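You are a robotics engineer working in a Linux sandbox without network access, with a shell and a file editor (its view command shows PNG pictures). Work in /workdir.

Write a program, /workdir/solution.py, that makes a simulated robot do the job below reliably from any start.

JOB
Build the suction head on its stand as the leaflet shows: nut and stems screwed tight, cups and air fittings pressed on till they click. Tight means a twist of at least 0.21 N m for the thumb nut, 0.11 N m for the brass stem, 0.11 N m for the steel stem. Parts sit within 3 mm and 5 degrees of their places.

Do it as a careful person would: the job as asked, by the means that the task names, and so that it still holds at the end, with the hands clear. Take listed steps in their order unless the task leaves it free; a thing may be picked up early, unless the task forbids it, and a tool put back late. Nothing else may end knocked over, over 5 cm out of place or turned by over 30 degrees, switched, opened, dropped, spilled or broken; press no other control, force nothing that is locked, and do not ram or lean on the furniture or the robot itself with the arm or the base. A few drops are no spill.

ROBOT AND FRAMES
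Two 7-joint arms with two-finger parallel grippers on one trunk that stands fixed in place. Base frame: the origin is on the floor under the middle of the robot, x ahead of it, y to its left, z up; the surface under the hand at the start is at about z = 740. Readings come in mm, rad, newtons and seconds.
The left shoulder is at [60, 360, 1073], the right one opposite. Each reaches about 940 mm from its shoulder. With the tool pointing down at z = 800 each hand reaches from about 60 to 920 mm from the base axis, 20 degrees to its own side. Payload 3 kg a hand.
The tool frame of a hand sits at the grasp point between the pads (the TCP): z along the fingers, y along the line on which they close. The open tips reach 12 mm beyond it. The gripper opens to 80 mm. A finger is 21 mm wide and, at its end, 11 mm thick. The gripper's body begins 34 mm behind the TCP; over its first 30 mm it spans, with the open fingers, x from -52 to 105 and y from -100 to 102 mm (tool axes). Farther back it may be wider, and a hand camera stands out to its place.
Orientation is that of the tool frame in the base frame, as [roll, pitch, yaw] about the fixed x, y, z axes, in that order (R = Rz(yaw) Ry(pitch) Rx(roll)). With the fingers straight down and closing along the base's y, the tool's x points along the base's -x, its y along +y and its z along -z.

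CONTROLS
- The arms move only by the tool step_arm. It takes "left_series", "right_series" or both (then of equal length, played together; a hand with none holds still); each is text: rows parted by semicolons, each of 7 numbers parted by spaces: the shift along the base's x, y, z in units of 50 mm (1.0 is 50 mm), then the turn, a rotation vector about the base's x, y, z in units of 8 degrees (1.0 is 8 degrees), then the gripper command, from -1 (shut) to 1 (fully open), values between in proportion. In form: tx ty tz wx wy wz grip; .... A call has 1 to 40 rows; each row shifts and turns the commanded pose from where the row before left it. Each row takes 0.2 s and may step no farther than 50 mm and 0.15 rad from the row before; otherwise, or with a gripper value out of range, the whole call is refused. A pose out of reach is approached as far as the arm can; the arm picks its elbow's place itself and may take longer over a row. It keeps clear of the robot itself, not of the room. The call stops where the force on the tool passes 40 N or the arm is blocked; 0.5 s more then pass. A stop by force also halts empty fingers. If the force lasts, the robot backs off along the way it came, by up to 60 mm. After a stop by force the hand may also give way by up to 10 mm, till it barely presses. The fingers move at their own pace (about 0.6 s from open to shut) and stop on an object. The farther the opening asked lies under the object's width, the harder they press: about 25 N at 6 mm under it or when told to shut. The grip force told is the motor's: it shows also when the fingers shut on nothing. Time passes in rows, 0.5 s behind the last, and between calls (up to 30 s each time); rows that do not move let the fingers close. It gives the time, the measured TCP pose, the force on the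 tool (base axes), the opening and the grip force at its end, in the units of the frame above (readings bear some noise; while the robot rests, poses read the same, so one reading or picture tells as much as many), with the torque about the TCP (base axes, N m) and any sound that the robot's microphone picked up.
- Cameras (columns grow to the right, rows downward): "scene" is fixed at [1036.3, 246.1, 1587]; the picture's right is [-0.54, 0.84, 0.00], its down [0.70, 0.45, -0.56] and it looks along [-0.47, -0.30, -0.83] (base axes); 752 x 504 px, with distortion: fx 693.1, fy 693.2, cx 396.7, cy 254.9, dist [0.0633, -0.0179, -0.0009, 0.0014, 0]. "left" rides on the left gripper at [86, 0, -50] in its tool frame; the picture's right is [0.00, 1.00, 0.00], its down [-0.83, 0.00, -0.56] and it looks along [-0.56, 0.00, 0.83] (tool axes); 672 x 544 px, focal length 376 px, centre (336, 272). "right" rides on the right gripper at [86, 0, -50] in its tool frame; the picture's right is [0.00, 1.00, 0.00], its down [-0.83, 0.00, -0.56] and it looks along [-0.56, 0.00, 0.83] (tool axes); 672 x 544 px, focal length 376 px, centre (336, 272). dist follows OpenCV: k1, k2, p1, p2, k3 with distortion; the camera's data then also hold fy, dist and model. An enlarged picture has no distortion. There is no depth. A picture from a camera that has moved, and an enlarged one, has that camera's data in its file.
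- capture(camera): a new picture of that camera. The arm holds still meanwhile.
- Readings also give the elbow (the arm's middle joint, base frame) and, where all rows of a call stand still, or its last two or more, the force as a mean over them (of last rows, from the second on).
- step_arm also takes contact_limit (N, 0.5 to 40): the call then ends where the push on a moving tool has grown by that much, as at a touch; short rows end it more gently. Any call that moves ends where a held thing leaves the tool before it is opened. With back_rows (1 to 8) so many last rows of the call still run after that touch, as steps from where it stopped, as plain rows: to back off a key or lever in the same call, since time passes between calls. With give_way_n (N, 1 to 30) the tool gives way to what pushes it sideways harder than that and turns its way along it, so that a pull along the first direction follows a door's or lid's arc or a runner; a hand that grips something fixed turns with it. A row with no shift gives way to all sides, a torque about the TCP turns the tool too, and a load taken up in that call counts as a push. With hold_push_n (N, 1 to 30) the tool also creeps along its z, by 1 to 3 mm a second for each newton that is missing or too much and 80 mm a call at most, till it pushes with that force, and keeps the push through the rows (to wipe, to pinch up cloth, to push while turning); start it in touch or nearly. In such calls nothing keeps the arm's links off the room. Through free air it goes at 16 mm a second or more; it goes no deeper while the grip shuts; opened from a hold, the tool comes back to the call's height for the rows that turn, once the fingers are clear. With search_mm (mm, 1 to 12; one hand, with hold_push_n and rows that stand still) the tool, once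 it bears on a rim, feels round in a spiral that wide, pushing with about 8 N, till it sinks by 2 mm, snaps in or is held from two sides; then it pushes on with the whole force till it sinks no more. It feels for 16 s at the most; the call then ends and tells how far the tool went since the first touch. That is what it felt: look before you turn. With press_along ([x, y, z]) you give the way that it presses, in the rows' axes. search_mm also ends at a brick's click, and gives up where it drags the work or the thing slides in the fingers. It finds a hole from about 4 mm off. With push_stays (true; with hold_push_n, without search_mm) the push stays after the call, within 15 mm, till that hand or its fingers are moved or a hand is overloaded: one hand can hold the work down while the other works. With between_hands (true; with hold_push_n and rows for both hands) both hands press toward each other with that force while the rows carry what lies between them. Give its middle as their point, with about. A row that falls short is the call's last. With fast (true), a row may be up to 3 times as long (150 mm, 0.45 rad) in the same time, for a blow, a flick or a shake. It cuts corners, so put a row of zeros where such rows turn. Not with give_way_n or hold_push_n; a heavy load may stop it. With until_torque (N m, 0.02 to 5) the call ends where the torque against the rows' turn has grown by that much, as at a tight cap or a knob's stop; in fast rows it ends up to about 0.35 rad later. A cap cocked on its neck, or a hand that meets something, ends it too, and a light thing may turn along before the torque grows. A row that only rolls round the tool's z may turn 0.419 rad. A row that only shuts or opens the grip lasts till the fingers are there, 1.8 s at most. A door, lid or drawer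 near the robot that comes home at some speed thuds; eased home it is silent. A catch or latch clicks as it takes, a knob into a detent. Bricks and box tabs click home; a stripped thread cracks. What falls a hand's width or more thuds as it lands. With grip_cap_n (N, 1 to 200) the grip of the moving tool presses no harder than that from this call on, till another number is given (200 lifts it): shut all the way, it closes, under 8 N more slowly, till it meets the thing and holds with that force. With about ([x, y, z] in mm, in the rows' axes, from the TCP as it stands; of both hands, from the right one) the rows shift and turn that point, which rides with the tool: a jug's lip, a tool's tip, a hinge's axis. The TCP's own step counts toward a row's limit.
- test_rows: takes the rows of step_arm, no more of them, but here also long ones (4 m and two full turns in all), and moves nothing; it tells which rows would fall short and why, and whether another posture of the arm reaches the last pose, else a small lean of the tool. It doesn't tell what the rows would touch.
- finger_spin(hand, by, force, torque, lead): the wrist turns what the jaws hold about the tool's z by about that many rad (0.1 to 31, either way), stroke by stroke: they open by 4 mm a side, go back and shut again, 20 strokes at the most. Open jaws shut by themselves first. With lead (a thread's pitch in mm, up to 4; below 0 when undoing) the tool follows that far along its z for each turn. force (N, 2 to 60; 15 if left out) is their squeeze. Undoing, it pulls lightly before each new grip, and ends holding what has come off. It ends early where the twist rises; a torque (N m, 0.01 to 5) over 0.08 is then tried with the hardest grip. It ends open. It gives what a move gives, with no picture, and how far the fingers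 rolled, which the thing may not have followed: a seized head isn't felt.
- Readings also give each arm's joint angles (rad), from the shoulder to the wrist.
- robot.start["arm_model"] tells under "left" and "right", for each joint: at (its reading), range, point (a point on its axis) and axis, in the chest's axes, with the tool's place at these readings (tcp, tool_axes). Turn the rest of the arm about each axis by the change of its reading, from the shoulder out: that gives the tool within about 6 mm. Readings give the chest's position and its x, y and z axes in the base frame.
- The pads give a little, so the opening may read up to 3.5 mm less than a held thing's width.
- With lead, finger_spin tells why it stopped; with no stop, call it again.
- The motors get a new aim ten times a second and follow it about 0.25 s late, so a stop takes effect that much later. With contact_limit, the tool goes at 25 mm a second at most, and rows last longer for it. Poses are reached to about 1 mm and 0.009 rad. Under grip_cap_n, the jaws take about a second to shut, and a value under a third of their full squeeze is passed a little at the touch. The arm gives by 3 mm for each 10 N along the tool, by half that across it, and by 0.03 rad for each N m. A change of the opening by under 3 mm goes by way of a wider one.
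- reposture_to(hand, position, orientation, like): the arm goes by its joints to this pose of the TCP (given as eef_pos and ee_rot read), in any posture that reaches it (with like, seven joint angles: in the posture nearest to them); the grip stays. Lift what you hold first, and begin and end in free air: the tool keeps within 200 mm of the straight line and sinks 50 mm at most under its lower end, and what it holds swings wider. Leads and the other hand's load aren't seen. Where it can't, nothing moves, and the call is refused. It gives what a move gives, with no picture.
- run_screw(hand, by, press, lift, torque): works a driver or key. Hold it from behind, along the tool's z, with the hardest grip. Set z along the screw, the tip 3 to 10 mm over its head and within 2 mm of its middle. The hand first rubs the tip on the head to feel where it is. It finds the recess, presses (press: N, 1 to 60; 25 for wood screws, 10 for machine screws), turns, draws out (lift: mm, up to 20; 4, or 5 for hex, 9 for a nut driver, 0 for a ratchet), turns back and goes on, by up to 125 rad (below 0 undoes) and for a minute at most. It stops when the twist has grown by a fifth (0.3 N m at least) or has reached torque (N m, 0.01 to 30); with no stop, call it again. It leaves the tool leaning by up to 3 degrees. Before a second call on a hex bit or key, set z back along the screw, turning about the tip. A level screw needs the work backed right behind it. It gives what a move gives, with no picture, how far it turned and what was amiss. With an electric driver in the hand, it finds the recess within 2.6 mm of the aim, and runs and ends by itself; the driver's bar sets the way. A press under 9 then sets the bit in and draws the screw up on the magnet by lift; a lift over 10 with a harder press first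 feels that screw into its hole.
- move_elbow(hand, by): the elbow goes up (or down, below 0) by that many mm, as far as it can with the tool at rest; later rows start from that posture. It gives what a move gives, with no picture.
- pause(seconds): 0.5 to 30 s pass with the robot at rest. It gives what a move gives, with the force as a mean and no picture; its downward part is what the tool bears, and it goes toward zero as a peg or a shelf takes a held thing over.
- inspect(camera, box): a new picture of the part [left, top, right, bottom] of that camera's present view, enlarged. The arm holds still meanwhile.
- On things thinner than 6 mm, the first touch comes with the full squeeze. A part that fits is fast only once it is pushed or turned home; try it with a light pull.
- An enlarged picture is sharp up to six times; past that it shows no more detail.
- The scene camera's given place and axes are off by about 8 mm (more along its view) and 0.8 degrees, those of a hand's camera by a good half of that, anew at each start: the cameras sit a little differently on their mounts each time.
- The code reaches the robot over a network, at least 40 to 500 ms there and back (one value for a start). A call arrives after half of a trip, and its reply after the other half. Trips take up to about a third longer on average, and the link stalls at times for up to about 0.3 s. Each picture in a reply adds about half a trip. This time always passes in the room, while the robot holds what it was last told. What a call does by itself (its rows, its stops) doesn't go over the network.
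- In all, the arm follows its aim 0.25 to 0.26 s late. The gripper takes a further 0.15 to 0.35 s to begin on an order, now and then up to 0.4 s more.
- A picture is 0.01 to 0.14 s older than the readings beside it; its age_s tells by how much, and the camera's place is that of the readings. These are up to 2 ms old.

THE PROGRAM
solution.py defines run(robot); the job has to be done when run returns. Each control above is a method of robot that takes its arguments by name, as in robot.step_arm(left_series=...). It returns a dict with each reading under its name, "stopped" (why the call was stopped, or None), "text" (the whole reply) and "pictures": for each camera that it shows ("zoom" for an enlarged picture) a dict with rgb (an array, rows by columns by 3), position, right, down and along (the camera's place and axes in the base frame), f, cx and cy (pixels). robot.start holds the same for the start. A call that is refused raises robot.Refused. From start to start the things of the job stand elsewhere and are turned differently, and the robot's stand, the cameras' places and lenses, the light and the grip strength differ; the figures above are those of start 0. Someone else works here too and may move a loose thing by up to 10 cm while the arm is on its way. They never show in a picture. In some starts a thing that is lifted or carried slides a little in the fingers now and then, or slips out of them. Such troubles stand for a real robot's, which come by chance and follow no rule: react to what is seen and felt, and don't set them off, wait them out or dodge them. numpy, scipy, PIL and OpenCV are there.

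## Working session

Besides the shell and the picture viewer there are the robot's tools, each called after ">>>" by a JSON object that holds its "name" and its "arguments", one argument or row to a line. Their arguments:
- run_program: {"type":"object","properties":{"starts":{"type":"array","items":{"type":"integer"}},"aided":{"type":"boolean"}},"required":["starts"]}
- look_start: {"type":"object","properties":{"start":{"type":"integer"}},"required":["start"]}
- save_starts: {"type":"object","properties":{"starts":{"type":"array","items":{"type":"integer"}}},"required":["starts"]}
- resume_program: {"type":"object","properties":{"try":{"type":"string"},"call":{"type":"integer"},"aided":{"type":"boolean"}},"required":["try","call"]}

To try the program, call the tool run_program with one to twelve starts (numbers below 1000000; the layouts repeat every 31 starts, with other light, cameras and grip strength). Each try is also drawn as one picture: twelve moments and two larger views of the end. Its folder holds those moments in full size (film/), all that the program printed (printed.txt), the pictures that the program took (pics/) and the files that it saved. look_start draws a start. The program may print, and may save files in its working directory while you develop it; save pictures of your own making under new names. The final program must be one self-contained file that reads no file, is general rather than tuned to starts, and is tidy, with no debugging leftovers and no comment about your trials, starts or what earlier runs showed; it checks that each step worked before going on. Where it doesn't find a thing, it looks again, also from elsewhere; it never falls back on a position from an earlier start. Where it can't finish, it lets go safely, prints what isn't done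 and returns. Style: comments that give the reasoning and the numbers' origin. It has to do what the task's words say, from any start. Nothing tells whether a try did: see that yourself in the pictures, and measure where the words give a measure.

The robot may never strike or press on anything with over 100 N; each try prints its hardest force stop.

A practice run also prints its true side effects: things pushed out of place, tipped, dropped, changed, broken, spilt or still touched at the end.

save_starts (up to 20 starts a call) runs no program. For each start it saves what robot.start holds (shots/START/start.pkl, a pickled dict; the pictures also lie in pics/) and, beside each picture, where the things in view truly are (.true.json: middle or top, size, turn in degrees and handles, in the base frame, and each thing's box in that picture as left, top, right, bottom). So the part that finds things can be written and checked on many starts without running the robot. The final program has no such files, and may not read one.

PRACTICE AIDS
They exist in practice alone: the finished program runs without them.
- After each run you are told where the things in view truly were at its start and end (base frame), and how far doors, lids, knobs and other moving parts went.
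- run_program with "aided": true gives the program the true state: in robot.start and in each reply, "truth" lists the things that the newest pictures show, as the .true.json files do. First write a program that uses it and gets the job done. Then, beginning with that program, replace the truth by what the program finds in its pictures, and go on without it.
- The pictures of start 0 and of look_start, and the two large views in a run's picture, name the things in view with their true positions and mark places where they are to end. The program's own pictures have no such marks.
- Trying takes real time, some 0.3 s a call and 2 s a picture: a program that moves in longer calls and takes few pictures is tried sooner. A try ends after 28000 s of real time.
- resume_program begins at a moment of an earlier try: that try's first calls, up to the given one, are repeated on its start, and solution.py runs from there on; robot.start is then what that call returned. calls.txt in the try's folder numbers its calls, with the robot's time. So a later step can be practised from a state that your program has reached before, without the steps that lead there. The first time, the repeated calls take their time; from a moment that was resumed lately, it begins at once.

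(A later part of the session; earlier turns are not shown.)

```bash
cd /workdir && cat src/30_vision.py src/35_search.py src/36_fixtures.py
```

```text
# ---------------------------------------------------------------------------
# Vision: models are laid over the pictures and moved till their edges meet those seen.
# ---------------------------------------------------------------------------

class Camera:
    """What is learnt about one camera: how it really sits on its mount, and its colour cast."""

    def __init__(self):
        self.error = Pose()
        self.cast = None


class View:
    """One picture and the place it was taken from."""

    def __init__(self, picture, camera, screens=()):
        u, _, v = np.linalg.svd(np.column_stack([picture[key] for key in ("right", "down", "along")]))
        self.told = Pose(picture["position"], u @ v)
        self.camera, self.screens = camera, list(screens)
        self.f = float(picture["f"])
        self.centre = np.array([picture["cx"], picture["cy"]], float) - 0.5
        self.rgb = cv2.GaussianBlur(picture["rgb"].astype(np.float32), (0, 0), 0.8)
        self.size = np.array(self.rgb.shape[1::-1])
        self.sketches = {}

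    @property
    def pose(self):
        return self.told @ self.camera.error

    def pixels(self, points):
        local = self.pose.into(points)
        return local[..., :2] / np.maximum(local[..., 2:], 1e-3) * self.f + self.centre

    def holds(self, pixels, margin=2):
        return ((pixels >= margin) & (pixels <= self.size - 1 - margin)).all(-1)

    def scale(self, point):
        """Pixels to the mm at a point."""
        return self.f / max(self.pose.into(point)[2], 1.0)

    def outline(self, thing, others=(), screened=True):
        """The thing's edge points that this view should show, their pixels, and the edges' normals there."""
        eye = self.pose.p
        points, tangents = thing.shape.edges(thing.pose.into(eye))
        points, tangents = thing.pose.out(points), tangents @ thing.pose.R.T
        pixels = self.pixels(points)
        keep = self.holds(pixels)
        keep[keep] = in_sight(points[keep], eye, [thing, *others, *self.screens * screened])
        return points[keep], pixels[keep], self.normals(points[keep], tangents[keep])

    def normals(self, points, tangents):
        return unit(self.pixels(points + 0.2 * tangents) - self.pixels(points))[:, ::-1] * [1, -1]


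def mosaic(tiles):
    """One picture from two rows of two. The exposure differs between pictures, so it is matched at the seams."""
    def below(upper, lower):
        return np.concatenate([upper, lower * np.median((upper[-1] + 1) / (lower[0] + 1))])

    rows = [below(*(tile["rgb"].swapaxes(0, 1).astype(np.float32) for tile in row)).swapaxes(0, 1) for row in tiles]
    return dict(tiles[0][0], rgb=np.ascontiguousarray(below(*rows)))


def sample(image, pixels):
    """An image's values at a 2-d array of pixel positions."""
    return cv2.remap(image, pixels.astype(np.float32), None, cv2.INTER_LINEAR, borderMode=cv2.BORDER_REPLICATE)


def edge_offsets(view, pixels, normals, reach):
    """How far along each normal (pixels) the nearest clear edge lies, and how clear it is (0 to 1)."""
    steps = np.arange(-np.ceil(reach) - 2, np.ceil(reach) + 2.1)
    lines = pixels[:, None] + normals[:, None] * steps[:, None]
    along = (normals[:, ::-1] * [1, -1])[:, None]
    profile = sum(sample(view.rgb, lines + along * side) for side in (-2, -1, 0, 1, 2)) / 5
    slope = np.linalg.norm(profile[:, 2:] - profile[:, :-2], axis=2)
    # Contrast counts against the brightness round it, so that black on dark grey is an edge too.
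    contrast = slope / (profile[:, 1:-1].mean(2) + 30)
    clear = contrast / (contrast + 0.1)
    peaks = (slope[:, 1:-1] >= slope[:, :-2]) & (slope[:, 1:-1] >= slope[:, 2:])
    best = (peaks * clear[:, 1:-1] * np.exp(-0.7 * (steps[2:-2] / reach) ** 2)).argmax(1) + 1
    rows = np.arange(len(best))
    a, b, c = slope[rows, best - 1], slope[rows, best], slope[rows, best + 1]
    fraction = np.clip(0.5 * (a - c) / np.minimum(a - 2 * b + c, -1e-6), -0.5, 0.5)
    return steps[1:-1][best] + fraction, np.where(peaks[rows, best - 1] & (b > 3), clear[rows, best], 0)


def fit(thing, views, freedom, reaches=(2.0, 1.2, 0.8, 0.5, 0.4), others=(), cameras=(), axes=np.eye(3)):
    """Moves a thing (and corrects the cameras named) till its edges lie on the pictures' edges.

    freedom: how far the thing may plausibly be off, as mm along and rad about the axes.
    reaches: how far (mm) an edge is looked for, round by round.
    Returns the share of its edges that were found in the pictures."""
    first, count, share = thing.pose, 6 + 6 * len(cameras), 0.0
    pivot = thing.shape.middle
    # A hand camera's mount is off by about 5 mm and 0.5 degrees (task sheet).
    stiffness = np.diag(1 / np.maximum(np.r_[freedom, ([6.0] * 3 + [0.012] * 3) * len(cameras)], 1e-4) ** 2)
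    stiffness[:6, :6] = np.kron(np.eye(2), axes) @ stiffness[:6, :6] @ np.kron(np.eye(2), axes).T
    for reach in reaches:
        rows, gaps, weights, widths, total = [], [], [], [], 0
        for view in views:
            points, pixels, normals = view.outline(thing, others)
            if len(points) < 6:
                continue
            scale, pose = view.scale(thing.middle), view.pose
            width = max(reach * scale, 2.0)
            offsets, clear = edge_offsets(view, pixels, normals, width)
            local = pose.into(points)
            slope = np.c_[normals, -(normals * local[:, :2]).sum(1) / local[:, 2]] * (view.f / local[:, 2:])
            outer = slope @ pose.R.T
            row = np.zeros((len(points), count))
            row[:, :6] = np.c_[outer, np.cross(points - thing.middle, outer)]
            if view.camera in cameras:
                k = 6 + 6 * cameras.index(view.camera)
                row[:, k:k + 6] = np.c_[-slope, np.cross(slope, local)]
            # Neighbouring edge points err together, so each counts as good to 0.4 mm plus a pixel only.
            rows.append(row)
            gaps.append(offsets)
            weights.append(clear / (0.4 * scale + 1) ** 2)
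            widths.append(np.full(len(points), width))
            total += len(points)
        if not rows:
            return 0.0
        rows, gaps, weights, widths = map(np.concatenate, (rows, gaps, weights, widths))
        drift = np.concatenate([thing.middle - first.out(pivot), turn_of(thing.pose.R @ first.R.T)]
                               + [np.r_[camera.error.p, turn_of(camera.error.R)] for camera in cameras])
        step = np.zeros(count)
        for tightness in (1.0, 1.5, 2.0, 2.5):
            trust = weights / (1 + (tightness * (gaps - rows @ step) / widths) ** 2) ** 2
            step = np.linalg.solve((rows.T * trust) @ rows + stiffness,
                                   (rows.T * trust) @ gaps - stiffness @ drift)
        thing.pose = thing.pose.turned(step[3:6], thing.middle).shifted(step[:3])
        for k, camera in enumerate(cameras, 1):
            camera.error = camera.error @ Pose(step[6 * k:6 * k + 3], turn(step[6 * k + 3:6 * k + 6]))
        share = float(((weights > 0) & (np.abs(gaps - rows @ step) < 0.75 * widths)).sum() / total)
    return share


def ramp(value, zero, one):
    return np.clip((value - zero) / (one - zero), 0, 1)


def mat_colour(rgb):
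    """The mat's colour in a picture, or None if little of it shows. It is the one large green area."""
    a, b = np.log((rgb[..., 0] + 4) / (rgb[..., 1] + 4)), np.log((rgb[..., 2] + 4) / (rgb[..., 1] + 4))
    green = (a + b < -0.27) & (a < -0.05) & (b < 0.08) & (a > -0.55) & (rgb[..., 1] > 40)
    return np.median(rgb[green], axis=0) if green.mean() > 0.05 else None


class Sketch:
    """A picture made smaller and turned into evidence, from 0 to 1, for edges and for colours."""

    WAYS = 8

    def __init__(self, view, shrink):
        self.shrink = shrink
        rgb = cv2.resize(view.rgb, None, fx=1 / shrink, fy=1 / shrink, interpolation=cv2.INTER_AREA)
        self.size = np.array(rgb.shape[1::-1])
        light = cv2.blur(rgb.mean(2), (3, 3))[..., None] + 30
        dx, dy = (cv2.Sobel(rgb, cv2.CV_32F, *order) / (4 * light) for order in ((1, 0), (0, 1)))
        slopes = np.array([np.linalg.norm(dx * np.cos(a) + dy * np.sin(a), axis=2)
                           for a in np.arange(self.WAYS) * np.pi / self.WAYS], np.float32)
        slopes /= slopes + 0.12
        # An edge that crosses the model's edge speaks against it.
        self.edges = (slopes - 0.6 * np.roll(slopes, self.WAYS // 2, 0)).astype(np.float16)
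        self.busy = slopes.max(0)
        # Beside white, the mat has 0.78 of the red and 0.915 of the blue: that undoes the colour cast.
        plain = (rgb / view.camera.cast * [0.78, 1, 0.915] + 0.05).astype(np.float32)
        a, b = np.log(plain[..., 0] / plain[..., 1]), np.log(plain[..., 2] / plain[..., 1])
        light, yellowness = plain.mean(2), -b / np.maximum(a, 0.05)
        neutral = ramp(a, -0.19, -0.1) * ramp(a, 0.3, 0.18) * ramp(np.abs(b), 0.35, 0.22)
        self.colours = {
            "mat": ramp(a, -0.1, -0.17) * ramp(b, 0.1, 0.02) * ramp(b, -0.35, -0.25),
            "blue": ramp(b - a, 0.4, 0.65) * ramp(b, 0.05, 0.2),
            "red": ramp(a, 0.2, 0.45) * ramp(yellowness, 0.4, 0.2),
            "orange": ramp(a, 0.15, 0.3) * ramp(yellowness, 0.12, 0.3) * ramp(yellowness, 2.2, 1.5),
            "brass": ramp(b, -0.25, -0.45) * ramp(yellowness, 1.4, 2.2),
            "black": np.maximum(neutral * ramp(light, 0.85, 0.5), ramp(light, 0.36, 0.24) * ramp(a, 0.4, 0.2)),
            "slate": neutral * ramp(light, 1.3, 1.0) * ramp(light, 0.25, 0.4),
            "steel": neutral * ramp(light, 0.1, 0.3),
            "grey": neutral * ramp(light, 0.65, 0.9),
            "pale": neutral * ramp(light, 0.8, 1.1)}
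        self.colours = {name: (255 * evidence).astype(np.uint8) for name, evidence in self.colours.items()}
        self.open = np.ones(rgb.shape[:2], np.uint8)
        for screen in view.screens:
            hull = cv2.convexHull((view.pixels(screen.cloud) / shrink).astype(np.int32))
            cv2.fillConvexPoly(self.open, hull, 0)

    def colour(self, name):
        return self.colours[name] / np.float32(255)

    def cells(self, pixels, moves=0):
        """Row and column of full-size pixels."""
        cells = ((pixels.astype(np.float32) + 0.5 + moves) / self.shrink).astype(np.int32)
        return np.clip(cells[..., 1], 0, self.size[1] - 1), np.clip(cells[..., 0], 0, self.size[0] - 1)


def sketch(view, point, step):
    """The view's sketch in which a pixel is about two thirds of a search step (mm) at the point."""
    grade = max(0, round(2 * np.log2(view.scale(point) * step / 1.5)))
    if grade not in view.sketches:
        view.sketches[grade] = Sketch(view, 2 ** (grade / 2))
    return view.sketches[grade]


def likeness(thing, shifts, views, step, others=(), past_fingers=False):
    """How much the views look like the thing, shifted by each of the shifts: 0 to about 0.8.
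    Views in which a finger covers the place are left out, unless it is looked for between the fingers."""
    total, count = np.zeros(len(shifts)), np.zeros(len(shifts))
    for view in views:
        spots, eye = view.pixels(thing.middle + shifts), view.pose.p
        seen = view.holds(spots, min(8, thing.shape.radius) * view.scale(thing.middle))
        drawn = sketch(view, thing.middle, step)
        if not past_fingers:
            seen &= drawn.open[drawn.cells(spots)] > 0
        if not seen.any():
            continue
        moves = (spots[seen] - view.pixels(thing.middle))[:, None].astype(np.float32)
        points, tangents, faces, colours = thing.shape.look(thing.pose.into(eye))
        points, tangents, faces = thing.pose.out(points), tangents @ thing.pose.R.T, thing.pose.out(faces)
        covers = [*others, *view.screens * past_fingers]
        edge, face = (in_sight(some, eye, covers) & view.holds(view.pixels(some)) for some in (points, faces))
        face &= colours != "any"
        if edge.sum() < 10:
            continue
        normals = view.normals(points[edge], tangents[edge])
        ways = np.round(np.arctan2(normals[:, 1], normals[:, 0]) * Sketch.WAYS / np.pi).astype(int) % Sketch.WAYS
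        edges = drawn.edges[(ways, *drawn.cells(view.pixels(points[edge]), moves))].mean(1, dtype=np.float32)
        paint = sum(drawn.colours[colour][drawn.cells(view.pixels(faces[face & (colours == colour)]), moves)].sum(1)
                    for colour in set(colours[face])) / max(255 * face.sum(), 1)
        # Edges alone are everywhere, so they count in full only where the colour is right too.
        weight = min(1, 0.1 + 1.5 * edge.mean())
        total[seen] += weight * (np.maximum(edges, 0) * (0.3 + 0.7 * paint) + 0.2 * paint)
        count[seen] += weight
    return total / (count + 0.2)


def square(reach, step):
    """Level shifts on a grid."""
    line = np.arange(-round(reach / step), round(reach / step) + 1) * step
    return np.array([(x, y, 0.0) for x in line for y in line])


def best_match(shape, poses, shifts, views, step, others=(), past_fingers=False):
    """The best of all poses with all shifts, as (likeness, pose)."""
    best = (-1.0, None)
    for pose in poses:
        scores = likeness(Thing(shape, pose), shifts, views, step, others, past_fingers)
        if scores.max() > best[0]:
            best = (float(scores.max()), pose.shifted(shifts[scores.argmax()]))
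    return best


class Chart:
    """The bench from above, on a grid that covers all that the hands can reach."""

    CELL = 2.0
    X, Y = np.arange(200, 1060, CELL), np.arange(-620, 620, CELL)
    GRID = np.stack(np.meshgrid(X, Y, [0.0], indexing="ij"), -1)[:, :, 0]

    @classmethod
    def layers(cls, views, colour, height):
        """For each view, the evidence for a colour at that height; masked where the view doesn't show the place."""
        layers = []
        for view in views:
            drawn = sketch(view, view.pose.out([0, 0, view.pose.p[2] - height]), 2.5)
            lens = np.array([[view.f, 0, view.centre[0]], [0, view.f, view.centre[1]], [0, 0, drawn.shrink]])
            corner = view.pose.into([cls.X[0], cls.Y[0], height])
            mapping = lens @ np.column_stack([view.pose.R[1] * cls.CELL, view.pose.R[0] * cls.CELL, corner])
            shown, evidence = (cv2.warpPerspective(image, mapping, (len(cls.Y), len(cls.X)),
                                                   flags=cv2.INTER_LINEAR | cv2.WARP_INVERSE_MAP)
                               for image in (drawn.open, drawn.colour(colour)))
            layers.append(np.ma.masked_array(evidence, shown == 0))
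        return np.ma.array(layers)

    @classmethod
    def colour(cls, views, colour, height):
        """What lies at that height shows in every view; a thing at another height in some only."""
        layers = cls.layers(views, colour, height)
        return (layers.mean(0) + layers.min(0)).filled(0) / 2

    @classmethod
    def peaks(cls, chart, size, least, most):
        """The middles of patches of about that size that stand out from their surroundings, best first."""
        smooth = np.subtract(*(share * cv2.GaussianBlur(chart.astype(np.float32), (0, 0), spread * size / cls.CELL)
                               for share, spread in ((1, 0.3), (0.7, 0.8))))
        tops = np.argwhere((smooth >= ndimage.maximum_filter(smooth, max(3, round(size / cls.CELL)))) & (smooth > least))
        tops = tops[np.argsort(-smooth[tuple(tops.T)])]
        spots = []
        for top in tops:
            if len(spots) < most and all(length(cls.GRID[tuple(top)] - spot) > size / 2 for spot in spots):
                spots.append(cls.GRID[tuple(top)])
        return spots

    @classmethod
    def cells(cls, points):
        cells = np.round((points[..., :2] - [cls.X[0], cls.Y[0]]) / cls.CELL).astype(int)
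        return np.clip(cells[..., 0], 0, len(cls.X) - 1), np.clip(cells[..., 1], 0, len(cls.Y) - 1)


def mat_outline(views, table):
    """Chart of the distance (mm) inside the mat's edge; below 0 outside it. The mat is convex."""
    mat = ndimage.binary_opening(Chart.layers(views, "mat", table).max(0).filled(0) > 0.6, iterations=3)
    labels, _ = ndimage.label(mat)
    cells = np.argwhere(np.bincount(labels[mat]).argmax() == labels)
    inside = cv2.fillConvexPoly(np.zeros(mat.shape, np.uint8), cv2.convexHull(cells[:, ::-1].astype(np.int32)), 1)
    return (ndimage.distance_transform_edt(inside) - ndimage.distance_transform_edt(1 - inside)) * Chart.CELL


def best_yaw(chart, spot, points, yaws):
    """The yaw at which a shape's points, set at the spot, cover most of what the chart shows."""
    return max(yaws, key=lambda yaw: chart[Chart.cells(upright(spot, yaw).out(points))].mean())


def find_stand(views, table):
    """The stand is known by its orange seat, 64 mm across; the dark plate gives its yaw."""
    plate, best = Chart.colour(views, "slate", table + 10), (0.15, None)
    for spot in Chart.peaks(Chart.colour(views, "orange", table + SEAT_TOP), 60, 0.1, 3):
        yaw = best_yaw(plate, spot, STAND.points[STAND.colours == "slate"], np.radians(np.arange(0, 360, 3)))
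        poses = [upright(spot + UP * table, yaw + more) for more in np.radians([-4, 0, 4])]
        best = max(best, best_match(STAND, poses, square(20, 4), views, 5), key=lambda match: match[0])
    return Thing(STAND, best[1]) if best[1] else None


def find_leaflet(views, stand):
    """The pose, facing the stand, at which the board is pale just inside its edge and not just outside."""
    def frame(border):
        corners = [(-210 - border, -border, 0), (210 + border, -border, 0),
                   (210 + border, 297 + border, 0), (-210 - border, 297 + border, 0)]
        points = np.concatenate([segment(a, b, 36)[0] for a, b in zip(corners, corners[1:] + corners[:1])])
        return LEAFLET.solids[0].pose.out(points)

    points = np.concatenate([frame(-14), frame(-70), frame(14)])
    signs = np.r_[np.ones(len(points) - len(frame(14))), -np.ones(len(frame(14)))]
    spots = Chart.GRID[::10, ::10].reshape(-1, 3) + UP * stand.pose.p[2]
    papers = []
    for view in views:
        drawn = sketch(view, stand.middle, 8)
        paper = cv2.blur(drawn.colour("pale"), (3, 3)) * (0.4 + 2 * cv2.blur(drawn.busy, (15, 15)))
        papers.append((view, drawn, (paper - 0.4 * drawn.colour("mat") - 0.3) * drawn.open))
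    best = (0.0, None)
    for yaw in np.radians(np.arange(0, 360, 6)):
        facing = spots[unit(stand.middle - spots) @ level(yaw - np.pi / 2) > 0.6]
        scores = np.zeros(len(facing))
        for view, drawn, paper in papers:
            pixels = view.pixels(facing[:, None] + upright([0, 0, 0], yaw).out(points))
            scores += (paper[drawn.cells(pixels)] * view.holds(pixels)) @ signs
        if len(scores) and scores.max() > best[0]:
            best = (scores.max(), upright(facing[scores.argmax()], yaw))
    return Thing(LEAFLET, best[1]) if best[1] else None
```

```bash
cd /workdir && cat src/37_finder.py src/40_arm.py src/50_space.py
```

```text
def heights_of(things, table):
    """Chart of the height above the table of what a part could lie on; pins and the like are left out."""
    chart = np.zeros(Chart.GRID.shape[:2], np.float32)
    for thing in things:
        cloud, cells = thing.cloud, Chart.cells(thing.cloud)
        np.maximum.at(chart, cells, cloud[:, 2] - table)
    return ndimage.grey_opening(ndimage.grey_closing(chart, 5), 5)


class Finder:
    """Looks for parts in a set of views, within a region of the chart, among the things known already."""

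    def __init__(self, views, known, table, region):
        self.views, self.table = views, table
        self.known = [thing for thing in known if thing.shape is not LEAFLET]
        self.floor = heights_of(self.known, table)
        self.bare = ndimage.maximum_filter(self.floor, 3) < 2
        self.region = region & (self.floor < 19)
        self.clear = ndimage.binary_erosion(region, iterations=8) & (ndimage.maximum_filter(self.floor, 7) < 2)

    def chart(self, colour, height):
        """A colour's evidence at a height above the mat, or above the plate, arm or tray (10 to 16 mm up)."""
        low, high = (Chart.colour(self.views, colour, self.table + height + more) for more in (0, 12))
        return np.where(self.floor < 5, low, high) * self.region

    def spots(self, part, lying):
        """Likely places: patches of its colour on the bare mat and on the fixtures, and whatever isn't mat."""
        colour, height, size = part.cue
        patch = self.chart(colour, 8 if lying else height)
        odd = 1 - Chart.layers(self.views, "mat", self.table + 8).max(0).filled(1)
        spots = []
        for chart, most in ((patch * self.bare, 3), (odd * self.clear, 4), (patch * ~self.bare, 4)):
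            spots += [spot for spot in Chart.peaks(chart, size, 0.03, most) if all(length(spot - s) > 8 for s in spots)]
        return [spot + UP * self.table for spot in spots]

    def fixtures(self):
        """Spots all over the fixtures, where a part may not stand out by its colour."""
        return Chart.GRID[::12, ::12][(ndimage.maximum_filter(self.floor, 9) > 2)[::12, ::12] & self.region[::12, ::12]] \
            + UP * self.table

    def arm_poses(self, spot):
        """The tool arm is long: first its pale patch is matched on the chart."""
        chart = self.chart("pale", 10) * self.bare
        outline = ARM.solids[0].lines[0][::4] - ARM.middle
        points = np.concatenate([outline * [0.95, 0.75, 0], outline * [1.06, 1.35, 0]])
        signs, middles, best = np.repeat([1, -0.7], len(outline)), spot + square(80, 5), (-np.inf, None)
        for yaw in np.radians(np.arange(0, 360, 5)):
            near = middles[np.abs((middles - spot) @ level(yaw + np.pi / 2)) < 12]
            scores = chart[Chart.cells(near[:, None] + points @ turn(UP * yaw).T)] @ signs
            if scores.max() > best[0]:
                best = (scores.max(), upright(near[scores.argmax()], yaw))
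        return [best[1] @ upright([0, 0, 0], more) @ Pose(-ARM.middle * [1, 1, 0]) for more in (-0.04, 0, 0.04)]

    def match(self, part, poses, spot, reach):
        """The best of the poses round a spot, on any of the surfaces there."""
        under = np.unique(np.round(self.floor[Chart.cells(spot + square(reach, 6))] / 8) * 8)
        shifts = np.concatenate([square(reach, 3) + UP * z for z in {0, *under[under < 19]}])
        score, pose = best_match(part.shape, poses, shifts, self.views, 3.5)
        if score < 0.2:
            return 0.0, None
        thing, leaning = Thing(part.shape, pose), 0.15 * (pose.tilt > 0.1)
        near = [other for other in self.known if other.gap(thing.cloud) < 25]
        fit(thing, self.views, [3, 3, 2, leaning, leaning, 0.2], (3, 2, 1.2), near)
        if not self.possible(thing, near):
            return 0.0, None
        return float(likeness(thing, np.zeros((1, 3)), self.views, 2, near)[0]), thing.pose

    def possible(self, thing, near):
        """It neither floats (a washer's height is allowed for, as that may be unseen yet) nor is sunk in anything."""
        cloud = thing.cloud
        gaps = np.min([cloud[:, 2] - self.table] + [other.distance(cloud) for other in near], axis=0)
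        twin = any(length(other.middle - thing.middle) < 9 for other in near)
        return -4.2 < gaps.min() < 10 and np.mean(gaps < -3) < 0.05 and not twin and self.region[Chart.cells(thing.middle)]

    def trials(self, part):
        """From the usual to the rare: the likeness that makes a trial needless, poses, a spot and how far round it."""
        for spot in self.spots(part, False):
            yield part.sure, self.arm_poses(spot) if part.shape is ARM else part.poses(spot, [0]), spot, 12
        lying = self.spots(part, True) if len(part.topples) else []
        for spot in lying:
            yield part.sure, part.poses(spot, part.topples), spot, 18
        for spot in self.fixtures() if part.shape is not ARM else []:
            yield 0.85 * part.sure, part.poses(spot, [0]), spot, 12
        # Propped on an edge, a part may have any tilt.
        for spot in lying:
            yield 0.85 * part.sure, part.poses(spot, np.radians([35, 110, 145])), spot, 12

    def search(self, part):
        """The likeliest pose, as (likeness, pose)."""
        best = (0.0, None)
        self.found = []
        for enough, *trial in self.trials(part):
            if best[0] > enough:
                break
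            self.found.append(self.match(part, *trial))
            best = max(best, self.found[-1], key=lambda match: match[0])
        return best


# ---------------------------------------------------------------------------
# An arm: what it can reach, and its controls in terms of poses.
# ---------------------------------------------------------------------------

POINTING_DOWN = np.diag([-1.0, 1.0, -1.0])


def tool_axes(yaw, lean=(0, 0, 0)):
    """Fingers down and turned by yaw (at 0 the camera is on the robot's side), then leant by a rotation vector."""
    return turn(lean) @ turn(UP * yaw) @ POINTING_DOWN


def pitched(yaw, pitch=0.0):
    """Fingers down, turned by yaw and tipped about the closing line; above 0 the camera's side rises."""
    return tool_axes(yaw) @ turn([0, pitch, 0])


def staring(point, distance, axes):
    """The tool's pose at which its camera has a point in the middle of the picture, so far away."""
    return Pose(point - axes @ LENS.out([0, 0, distance]), axes)


def yaw_and_lean(axes):
    lean = swing(-UP, axes[:, 2])
    return bearing((lean.T @ axes @ POINTING_DOWN)[:, 0]), turn_of(lean)


def line(start, end, step, long_way=False):
    """Poses from start to end, one for each row; a row may turn 0.15 rad (task sheet)."""
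    (yaw, lean), (end_yaw, end_lean) = yaw_and_lean(start.R), yaw_and_lean(end.R)
    spin = wrap(end_yaw - yaw)
    spin -= 2 * np.pi * np.sign(spin) * long_way
    count = max(1, int(np.ceil(max(length(end.p - start.p) / step, np.hypot(spin, length(end_lean - lean)) / 0.135))))
    return [Pose(start.p + (end.p - start.p) * share, tool_axes(yaw + spin * share, lean + (end_lean - lean) * share))
            for share in np.arange(1, count + 1) / count]


class Joints:
    """The arm's model from robot.start, to tell beforehand whether and how it reaches a pose."""

    # Straighter than this the elbow gains next to no reach, and the arm falls short.
    LEAST_BEND = 0.72

    def __init__(self, start, name):
        model = start["arm_model"][name]
        chest = Pose(start["chest position"], np.transpose(start["chest axes"]))
        self.at = np.array(model["at"])
        self.points, self.axes = chest.out(model["point"]), unit(np.array(model["axis"]) @ chest.R.T)
        self.tool = chest @ Pose(model["tcp"], Rotation.from_matrix(np.transpose(model["tool_axes"])).as_matrix())
        self.low, self.high = np.array(model["range"]).T + [[0.08], [-0.08]]
        self.low[3] = self.LEAST_BEND
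        self.shoulder = self.points[0]

    def forward(self, angles):
        """The tool's pose, and a point and the axis of each joint."""
        R, p, points, axes = np.eye(3), np.zeros(3), [], []
        for point, axis, angle in zip(self.points, self.axes, angles - self.at):
            points.append(R @ point + p)
            axes.append(R @ axis)
            R = R @ turn(axis * angle)
            p = points[-1] - R @ point
        return Pose(p, R) @ self.tool, np.array(points), np.array(axes)

    def solve(self, pose, angles=None):
        """Joint angles for a pose, with the elbow up, or None. From given angles it goes the direct way."""
        if angles is None:
            angles = self.at.copy()
            swivel = bearing(pose.p - self.shoulder) - bearing(self.tool.p - self.shoulder)
            angles[0] += swivel * self.axes[0, 2]
            middle = (self.low[6] + self.high[6]) / 2
            spin = yaw_and_lean(pose.R)[0] - yaw_and_lean(self.tool.R)[0] - swivel
            angles[6] = middle + wrap(angles[6] + spin * self.axes[6, 2] - middle)
        for _ in range(25):
            tool, points, axes = self.forward(angles)
            error = np.r_[pose.p - tool.p, 300 * cv2.Rodrigues(pose.R @ tool.R.T)[0].ravel()]
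            if length(error) < 1.0:
                return angles
            slopes = np.r_[np.cross(axes, tool.p - points).T, 300 * axes.T]
            inverse = slopes.T @ np.linalg.inv(slopes @ slopes.T + 100 * np.eye(6))
            lift = -0.1 * angles[2] * np.eye(7)[2]
            step = inverse @ (error - slopes @ lift) + lift
            angles = np.clip(angles + step * min(1, 0.5 / np.abs(step).max()), self.low, self.high)
        return None

    def body(self, angles):
        """Balls (centres and radii) that cover the forearm and the wrist, and then the hand."""
        tool, points, axes = self.forward(angles)
        wrist, back, across = points[4], axes[4] * np.sign(axes[4] @ (points[3] - points[4])), axes[5]
        arm = [(wrist + back * along, 66) for along in (0, 80, 160, 240, 320, 384)]
        arm += [(wrist + back * along + across * side, 58) for along in (0, 80) for side in (-65, 65)]
        arm += [(tool.out([0, 0, z]), 52) for z in (-200, -250)]
        hand = [(tool.out(centre), 60) for centre in ([0, -65, -85], [0, 65, -85], [0, 0, -20], [65, 0, -75], [0, 0, -140])]
        return np.array([ball[0] for ball in arm + hand]), np.array([ball[1] for ball in arm + hand]), len(arm)

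    def may_reach(self, pose):
        """A quick first test: the wrist's distance from the shoulder (719 mm with the arm straight)."""
        flange = pose.out([0, 0, -207]) - self.shoulder
        along = flange @ pose.axis
        return np.hypot(along, length(flange - along * pose.axis) - 88) < 715


class Arm:
    def __init__(self, robot, name):
        self.robot, self.name = robot, name
        self.joints, self.camera = Joints(robot.start, name), Camera()
        self.side = np.sign(self.joints.shoulder[1])
        self.order = 80.0  # the opening asked for
        self.load = None  # the part in the hand ...
        self.hold = None  # ... and its pose in the tool frame
        self.read(robot.start)

    def read(self, reply):
        self.pose = Pose(reply[self.name + "_eef_pos"],
                         Rotation.from_euler("xyz", reply[self.name + "_ee_rot"]).as_matrix())
        self.width = reply[self.name + "_gripper_width"]
        self.angles = np.array(reply[self.name + "_joint angles"])
        self.force = np.array(reply.get(self.name + "_mean force", reply[self.name + "_contact_force"]))
        self.moment = np.array(reply[self.name + "_moment"])
        self.stopped, self.text = reply["stopped"], reply["text"]
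        if self.load:
            self.load.pose = self.pose @ self.hold

    def call(self, control, **arguments):
        self.read(getattr(self.robot, control)(**arguments))
        return not self.stopped

    def follow(self, poses, **options):
        """Steps through the poses, counted from where the tool is. False if it was stopped on the way."""
        rows = [[*((b.p - a.p) / 50), *(np.degrees(turn_of(b.R @ a.R.T)) / 8), self.order / 40 - 1]
                for a, b in zip([self.pose] + poses, poses)]
        for first in range(0, len(rows), 40):
            series = "; ".join(" ".join(f"{value:.5f}" for value in row) for row in rows[first:first + 40])
            if not self.call("step_arm", **{self.name + "_series": series}, **options):
                return False
        return True

    def move(self, pose, step=30, **options):
        return self.follow(line(self.pose, pose, step), **options)

    def rest(self, rows=2, **options):
        return self.follow([self.pose] * rows, **options)

    def settle(self, pose, within=0.5, tries=4):
        """The joints stick by up to a millimetre, so the last bit goes by the readings."""
        for _ in range(tries):
            if length(pose.p - self.pose.p) < within and length(turn_of(pose.R @ self.pose.R.T)) < within / 60:
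                break
            self.follow(line(self.pose, pose, 10) + [pose])

    def grip(self, width):
        self.order = float(np.clip(width, 0, 80))
        self.rest(1)

    def view(self, point=None, size=None):
        """A picture: all of it, or enlarged to so many mm round a point."""
        screens = fingers(self.pose, self.width)
        if point is None:
            return View(self.robot.capture(camera=self.name)["pictures"][self.name], self.camera, screens)
        whole = self.robot.start["pictures"][self.name]
        frame = np.array(whole["rgb"].shape[1::-1])
        local = (self.pose @ LENS @ self.camera.error).into(point)
        # Past six times an enlarged picture shows no more (task sheet).
        half = frame / 2 * np.clip(size * whole["f"] / local[2] / frame[1], 1 / 6, 0.98)
        centre = np.clip(local[:2] / local[2] * whole["f"] + [whole["cx"], whole["cy"]], half, frame - half)
        return View(self.enlarged(np.r_[centre - half, centre + half]), self.camera, screens)

    def enlarged(self, corners):
        return self.robot.inspect(camera=self.name, box=[int(v) for v in corners])["pictures"]["zoom"]

    def panorama(self):
        """The whole view with twice the detail, put together from its four quarters."""
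        height, width = np.array(self.robot.start["pictures"][self.name]["rgb"].shape[:2]) // 2
        tiles = [[self.enlarged([x, y, x + width, y + height]) for x in (0, width)] for y in (0, height)]
        return View(mosaic(tiles), self.camera, fingers(self.pose, self.width))


# ---------------------------------------------------------------------------
# Free space: how near a pose comes to things, and ways from one pose to another.
# ---------------------------------------------------------------------------

class Setback(Exception):
    """A step didn't work; it may be tried anew."""


class Space:
    """What one arm has to keep clear of, as it is known now."""

    FAR = 30.0  # gaps are told up to this width
    TRAVEL_GAP = 20.0  # over half a row's step, so that nothing is passed through between two rows

    def __init__(self, bench, arm, things=None, around=None):
        """The other arm counts as at home: it is sent there before this one moves."""
        self.arm, self.table, self.leaflet = arm, bench.table, bench.leaflet
        self.cloud = np.concatenate([thing.cloud for thing in things or bench.things()])
        if around is not None:
            self.cloud = self.cloud[np.linalg.norm(self.cloud[:, :2] - around[:2], axis=1) < 230]
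        other = bench.other(arm)
        self.balls, self.radii, _ = other.joints.body(other.joints.solve(bench.home(other)))

    def hand_gap(self, tool, width, most=FAR):
        hand = Hand(width)
        return min(hand.lowest(tool) - self.table, hand.gap(tool, self.cloud, most))

    def thing_gap(self, thing):
        return min(self.FAR, thing.gap(self.cloud), thing.cloud[:, 2].min() - self.table)

    def arm_gap(self, angles):
        centres, radii, count = self.arm.joints.body(angles)
        apart = np.linalg.norm(centres[:, None] - self.balls, axis=2) - radii[:, None] - self.radii
        return min(apart.min(), (self.leaflet.distance(centres[:count]) - radii[:count]).min(),
                   (centres[:count, 2] - radii[:count]).min() - self.table)

    def reaches(self, tool):
        """Whether the arm gets there without touching the leaflet or the other arm."""
        if not self.arm.joints.may_reach(tool):
            return False
        angles = self.arm.joints.solve(tool)
        return angles is not None and self.arm_gap(angles) > 8

    def gap(self, tool):
        """For the hand as it is now, with its load."""
        gap = self.hand_gap(tool, max(self.arm.width, self.arm.order))
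        return min(gap, self.thing_gap(Thing(self.arm.load.shape, tool @ self.arm.hold))) if self.arm.load else gap

    def allows(self, poses):
        """Near its two ends a way may be as close to things as the ends are."""
        ends = [(end.p, self.gap(end)) for end in (self.arm.pose, poses[-1])]
        angles = self.arm.angles
        arm_gap = min(5, self.arm_gap(angles) - 1)
        for pose in poses:
            angles = self.arm.joints.solve(pose, angles)
            need = min([self.TRAVEL_GAP] + [gap - 1 + 0.1 * length(pose.p - p) for p, gap in ends])
            if angles is None or self.arm_gap(angles) < arm_gap or self.gap(pose) < need:
                return False
        return True

    def lowest(self, tool):
        """Height of the lowest point of the hand and its load above the table."""
        load = [(tool @ self.arm.hold).out(self.arm.load.shape.cloud)[:, 2].min()] if self.arm.load else []
        return min([Hand(self.arm.width).lowest(tool)] + load) - self.table

    def route(self, goal, step=36):
        """Up, across and down. The lowest way is taken, as a load may slip, but none under 85 mm:
        that clears any loose part, also one that isn't where it was seen."""
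        start = self.arm.pose
        for height in (0, 85, 130, 175, 230, 300, 360):
            if height == 0 and length(goal.p[:2] - start.p[:2]) > 30:
                continue
            a, b = (end.raised(max(0.0, height - self.lowest(end))) for end in (start, goal))
            # The last choice is by a place in front of the shoulder, where the wrist is free to turn.
            detour = Pose([520, 130 * self.arm.side, max(a.p[2], b.p[2])], tool_axes(-0.6 * self.arm.side))
            for corners, long_way in (([a, b], False), ([a, b], True), ([a, detour, b], False)):
                legs = zip([start] + corners, corners + [goal])
                poses = [pose for c, d in legs if c is not d and (length(c.p - d.p) > 0.1 or c.R.tolist() != d.R.tolist())
                         for pose in line(c, d, step, long_way and c is a and d is b)]
                if not poses or self.allows(poses):
                    return poses
        return None
```

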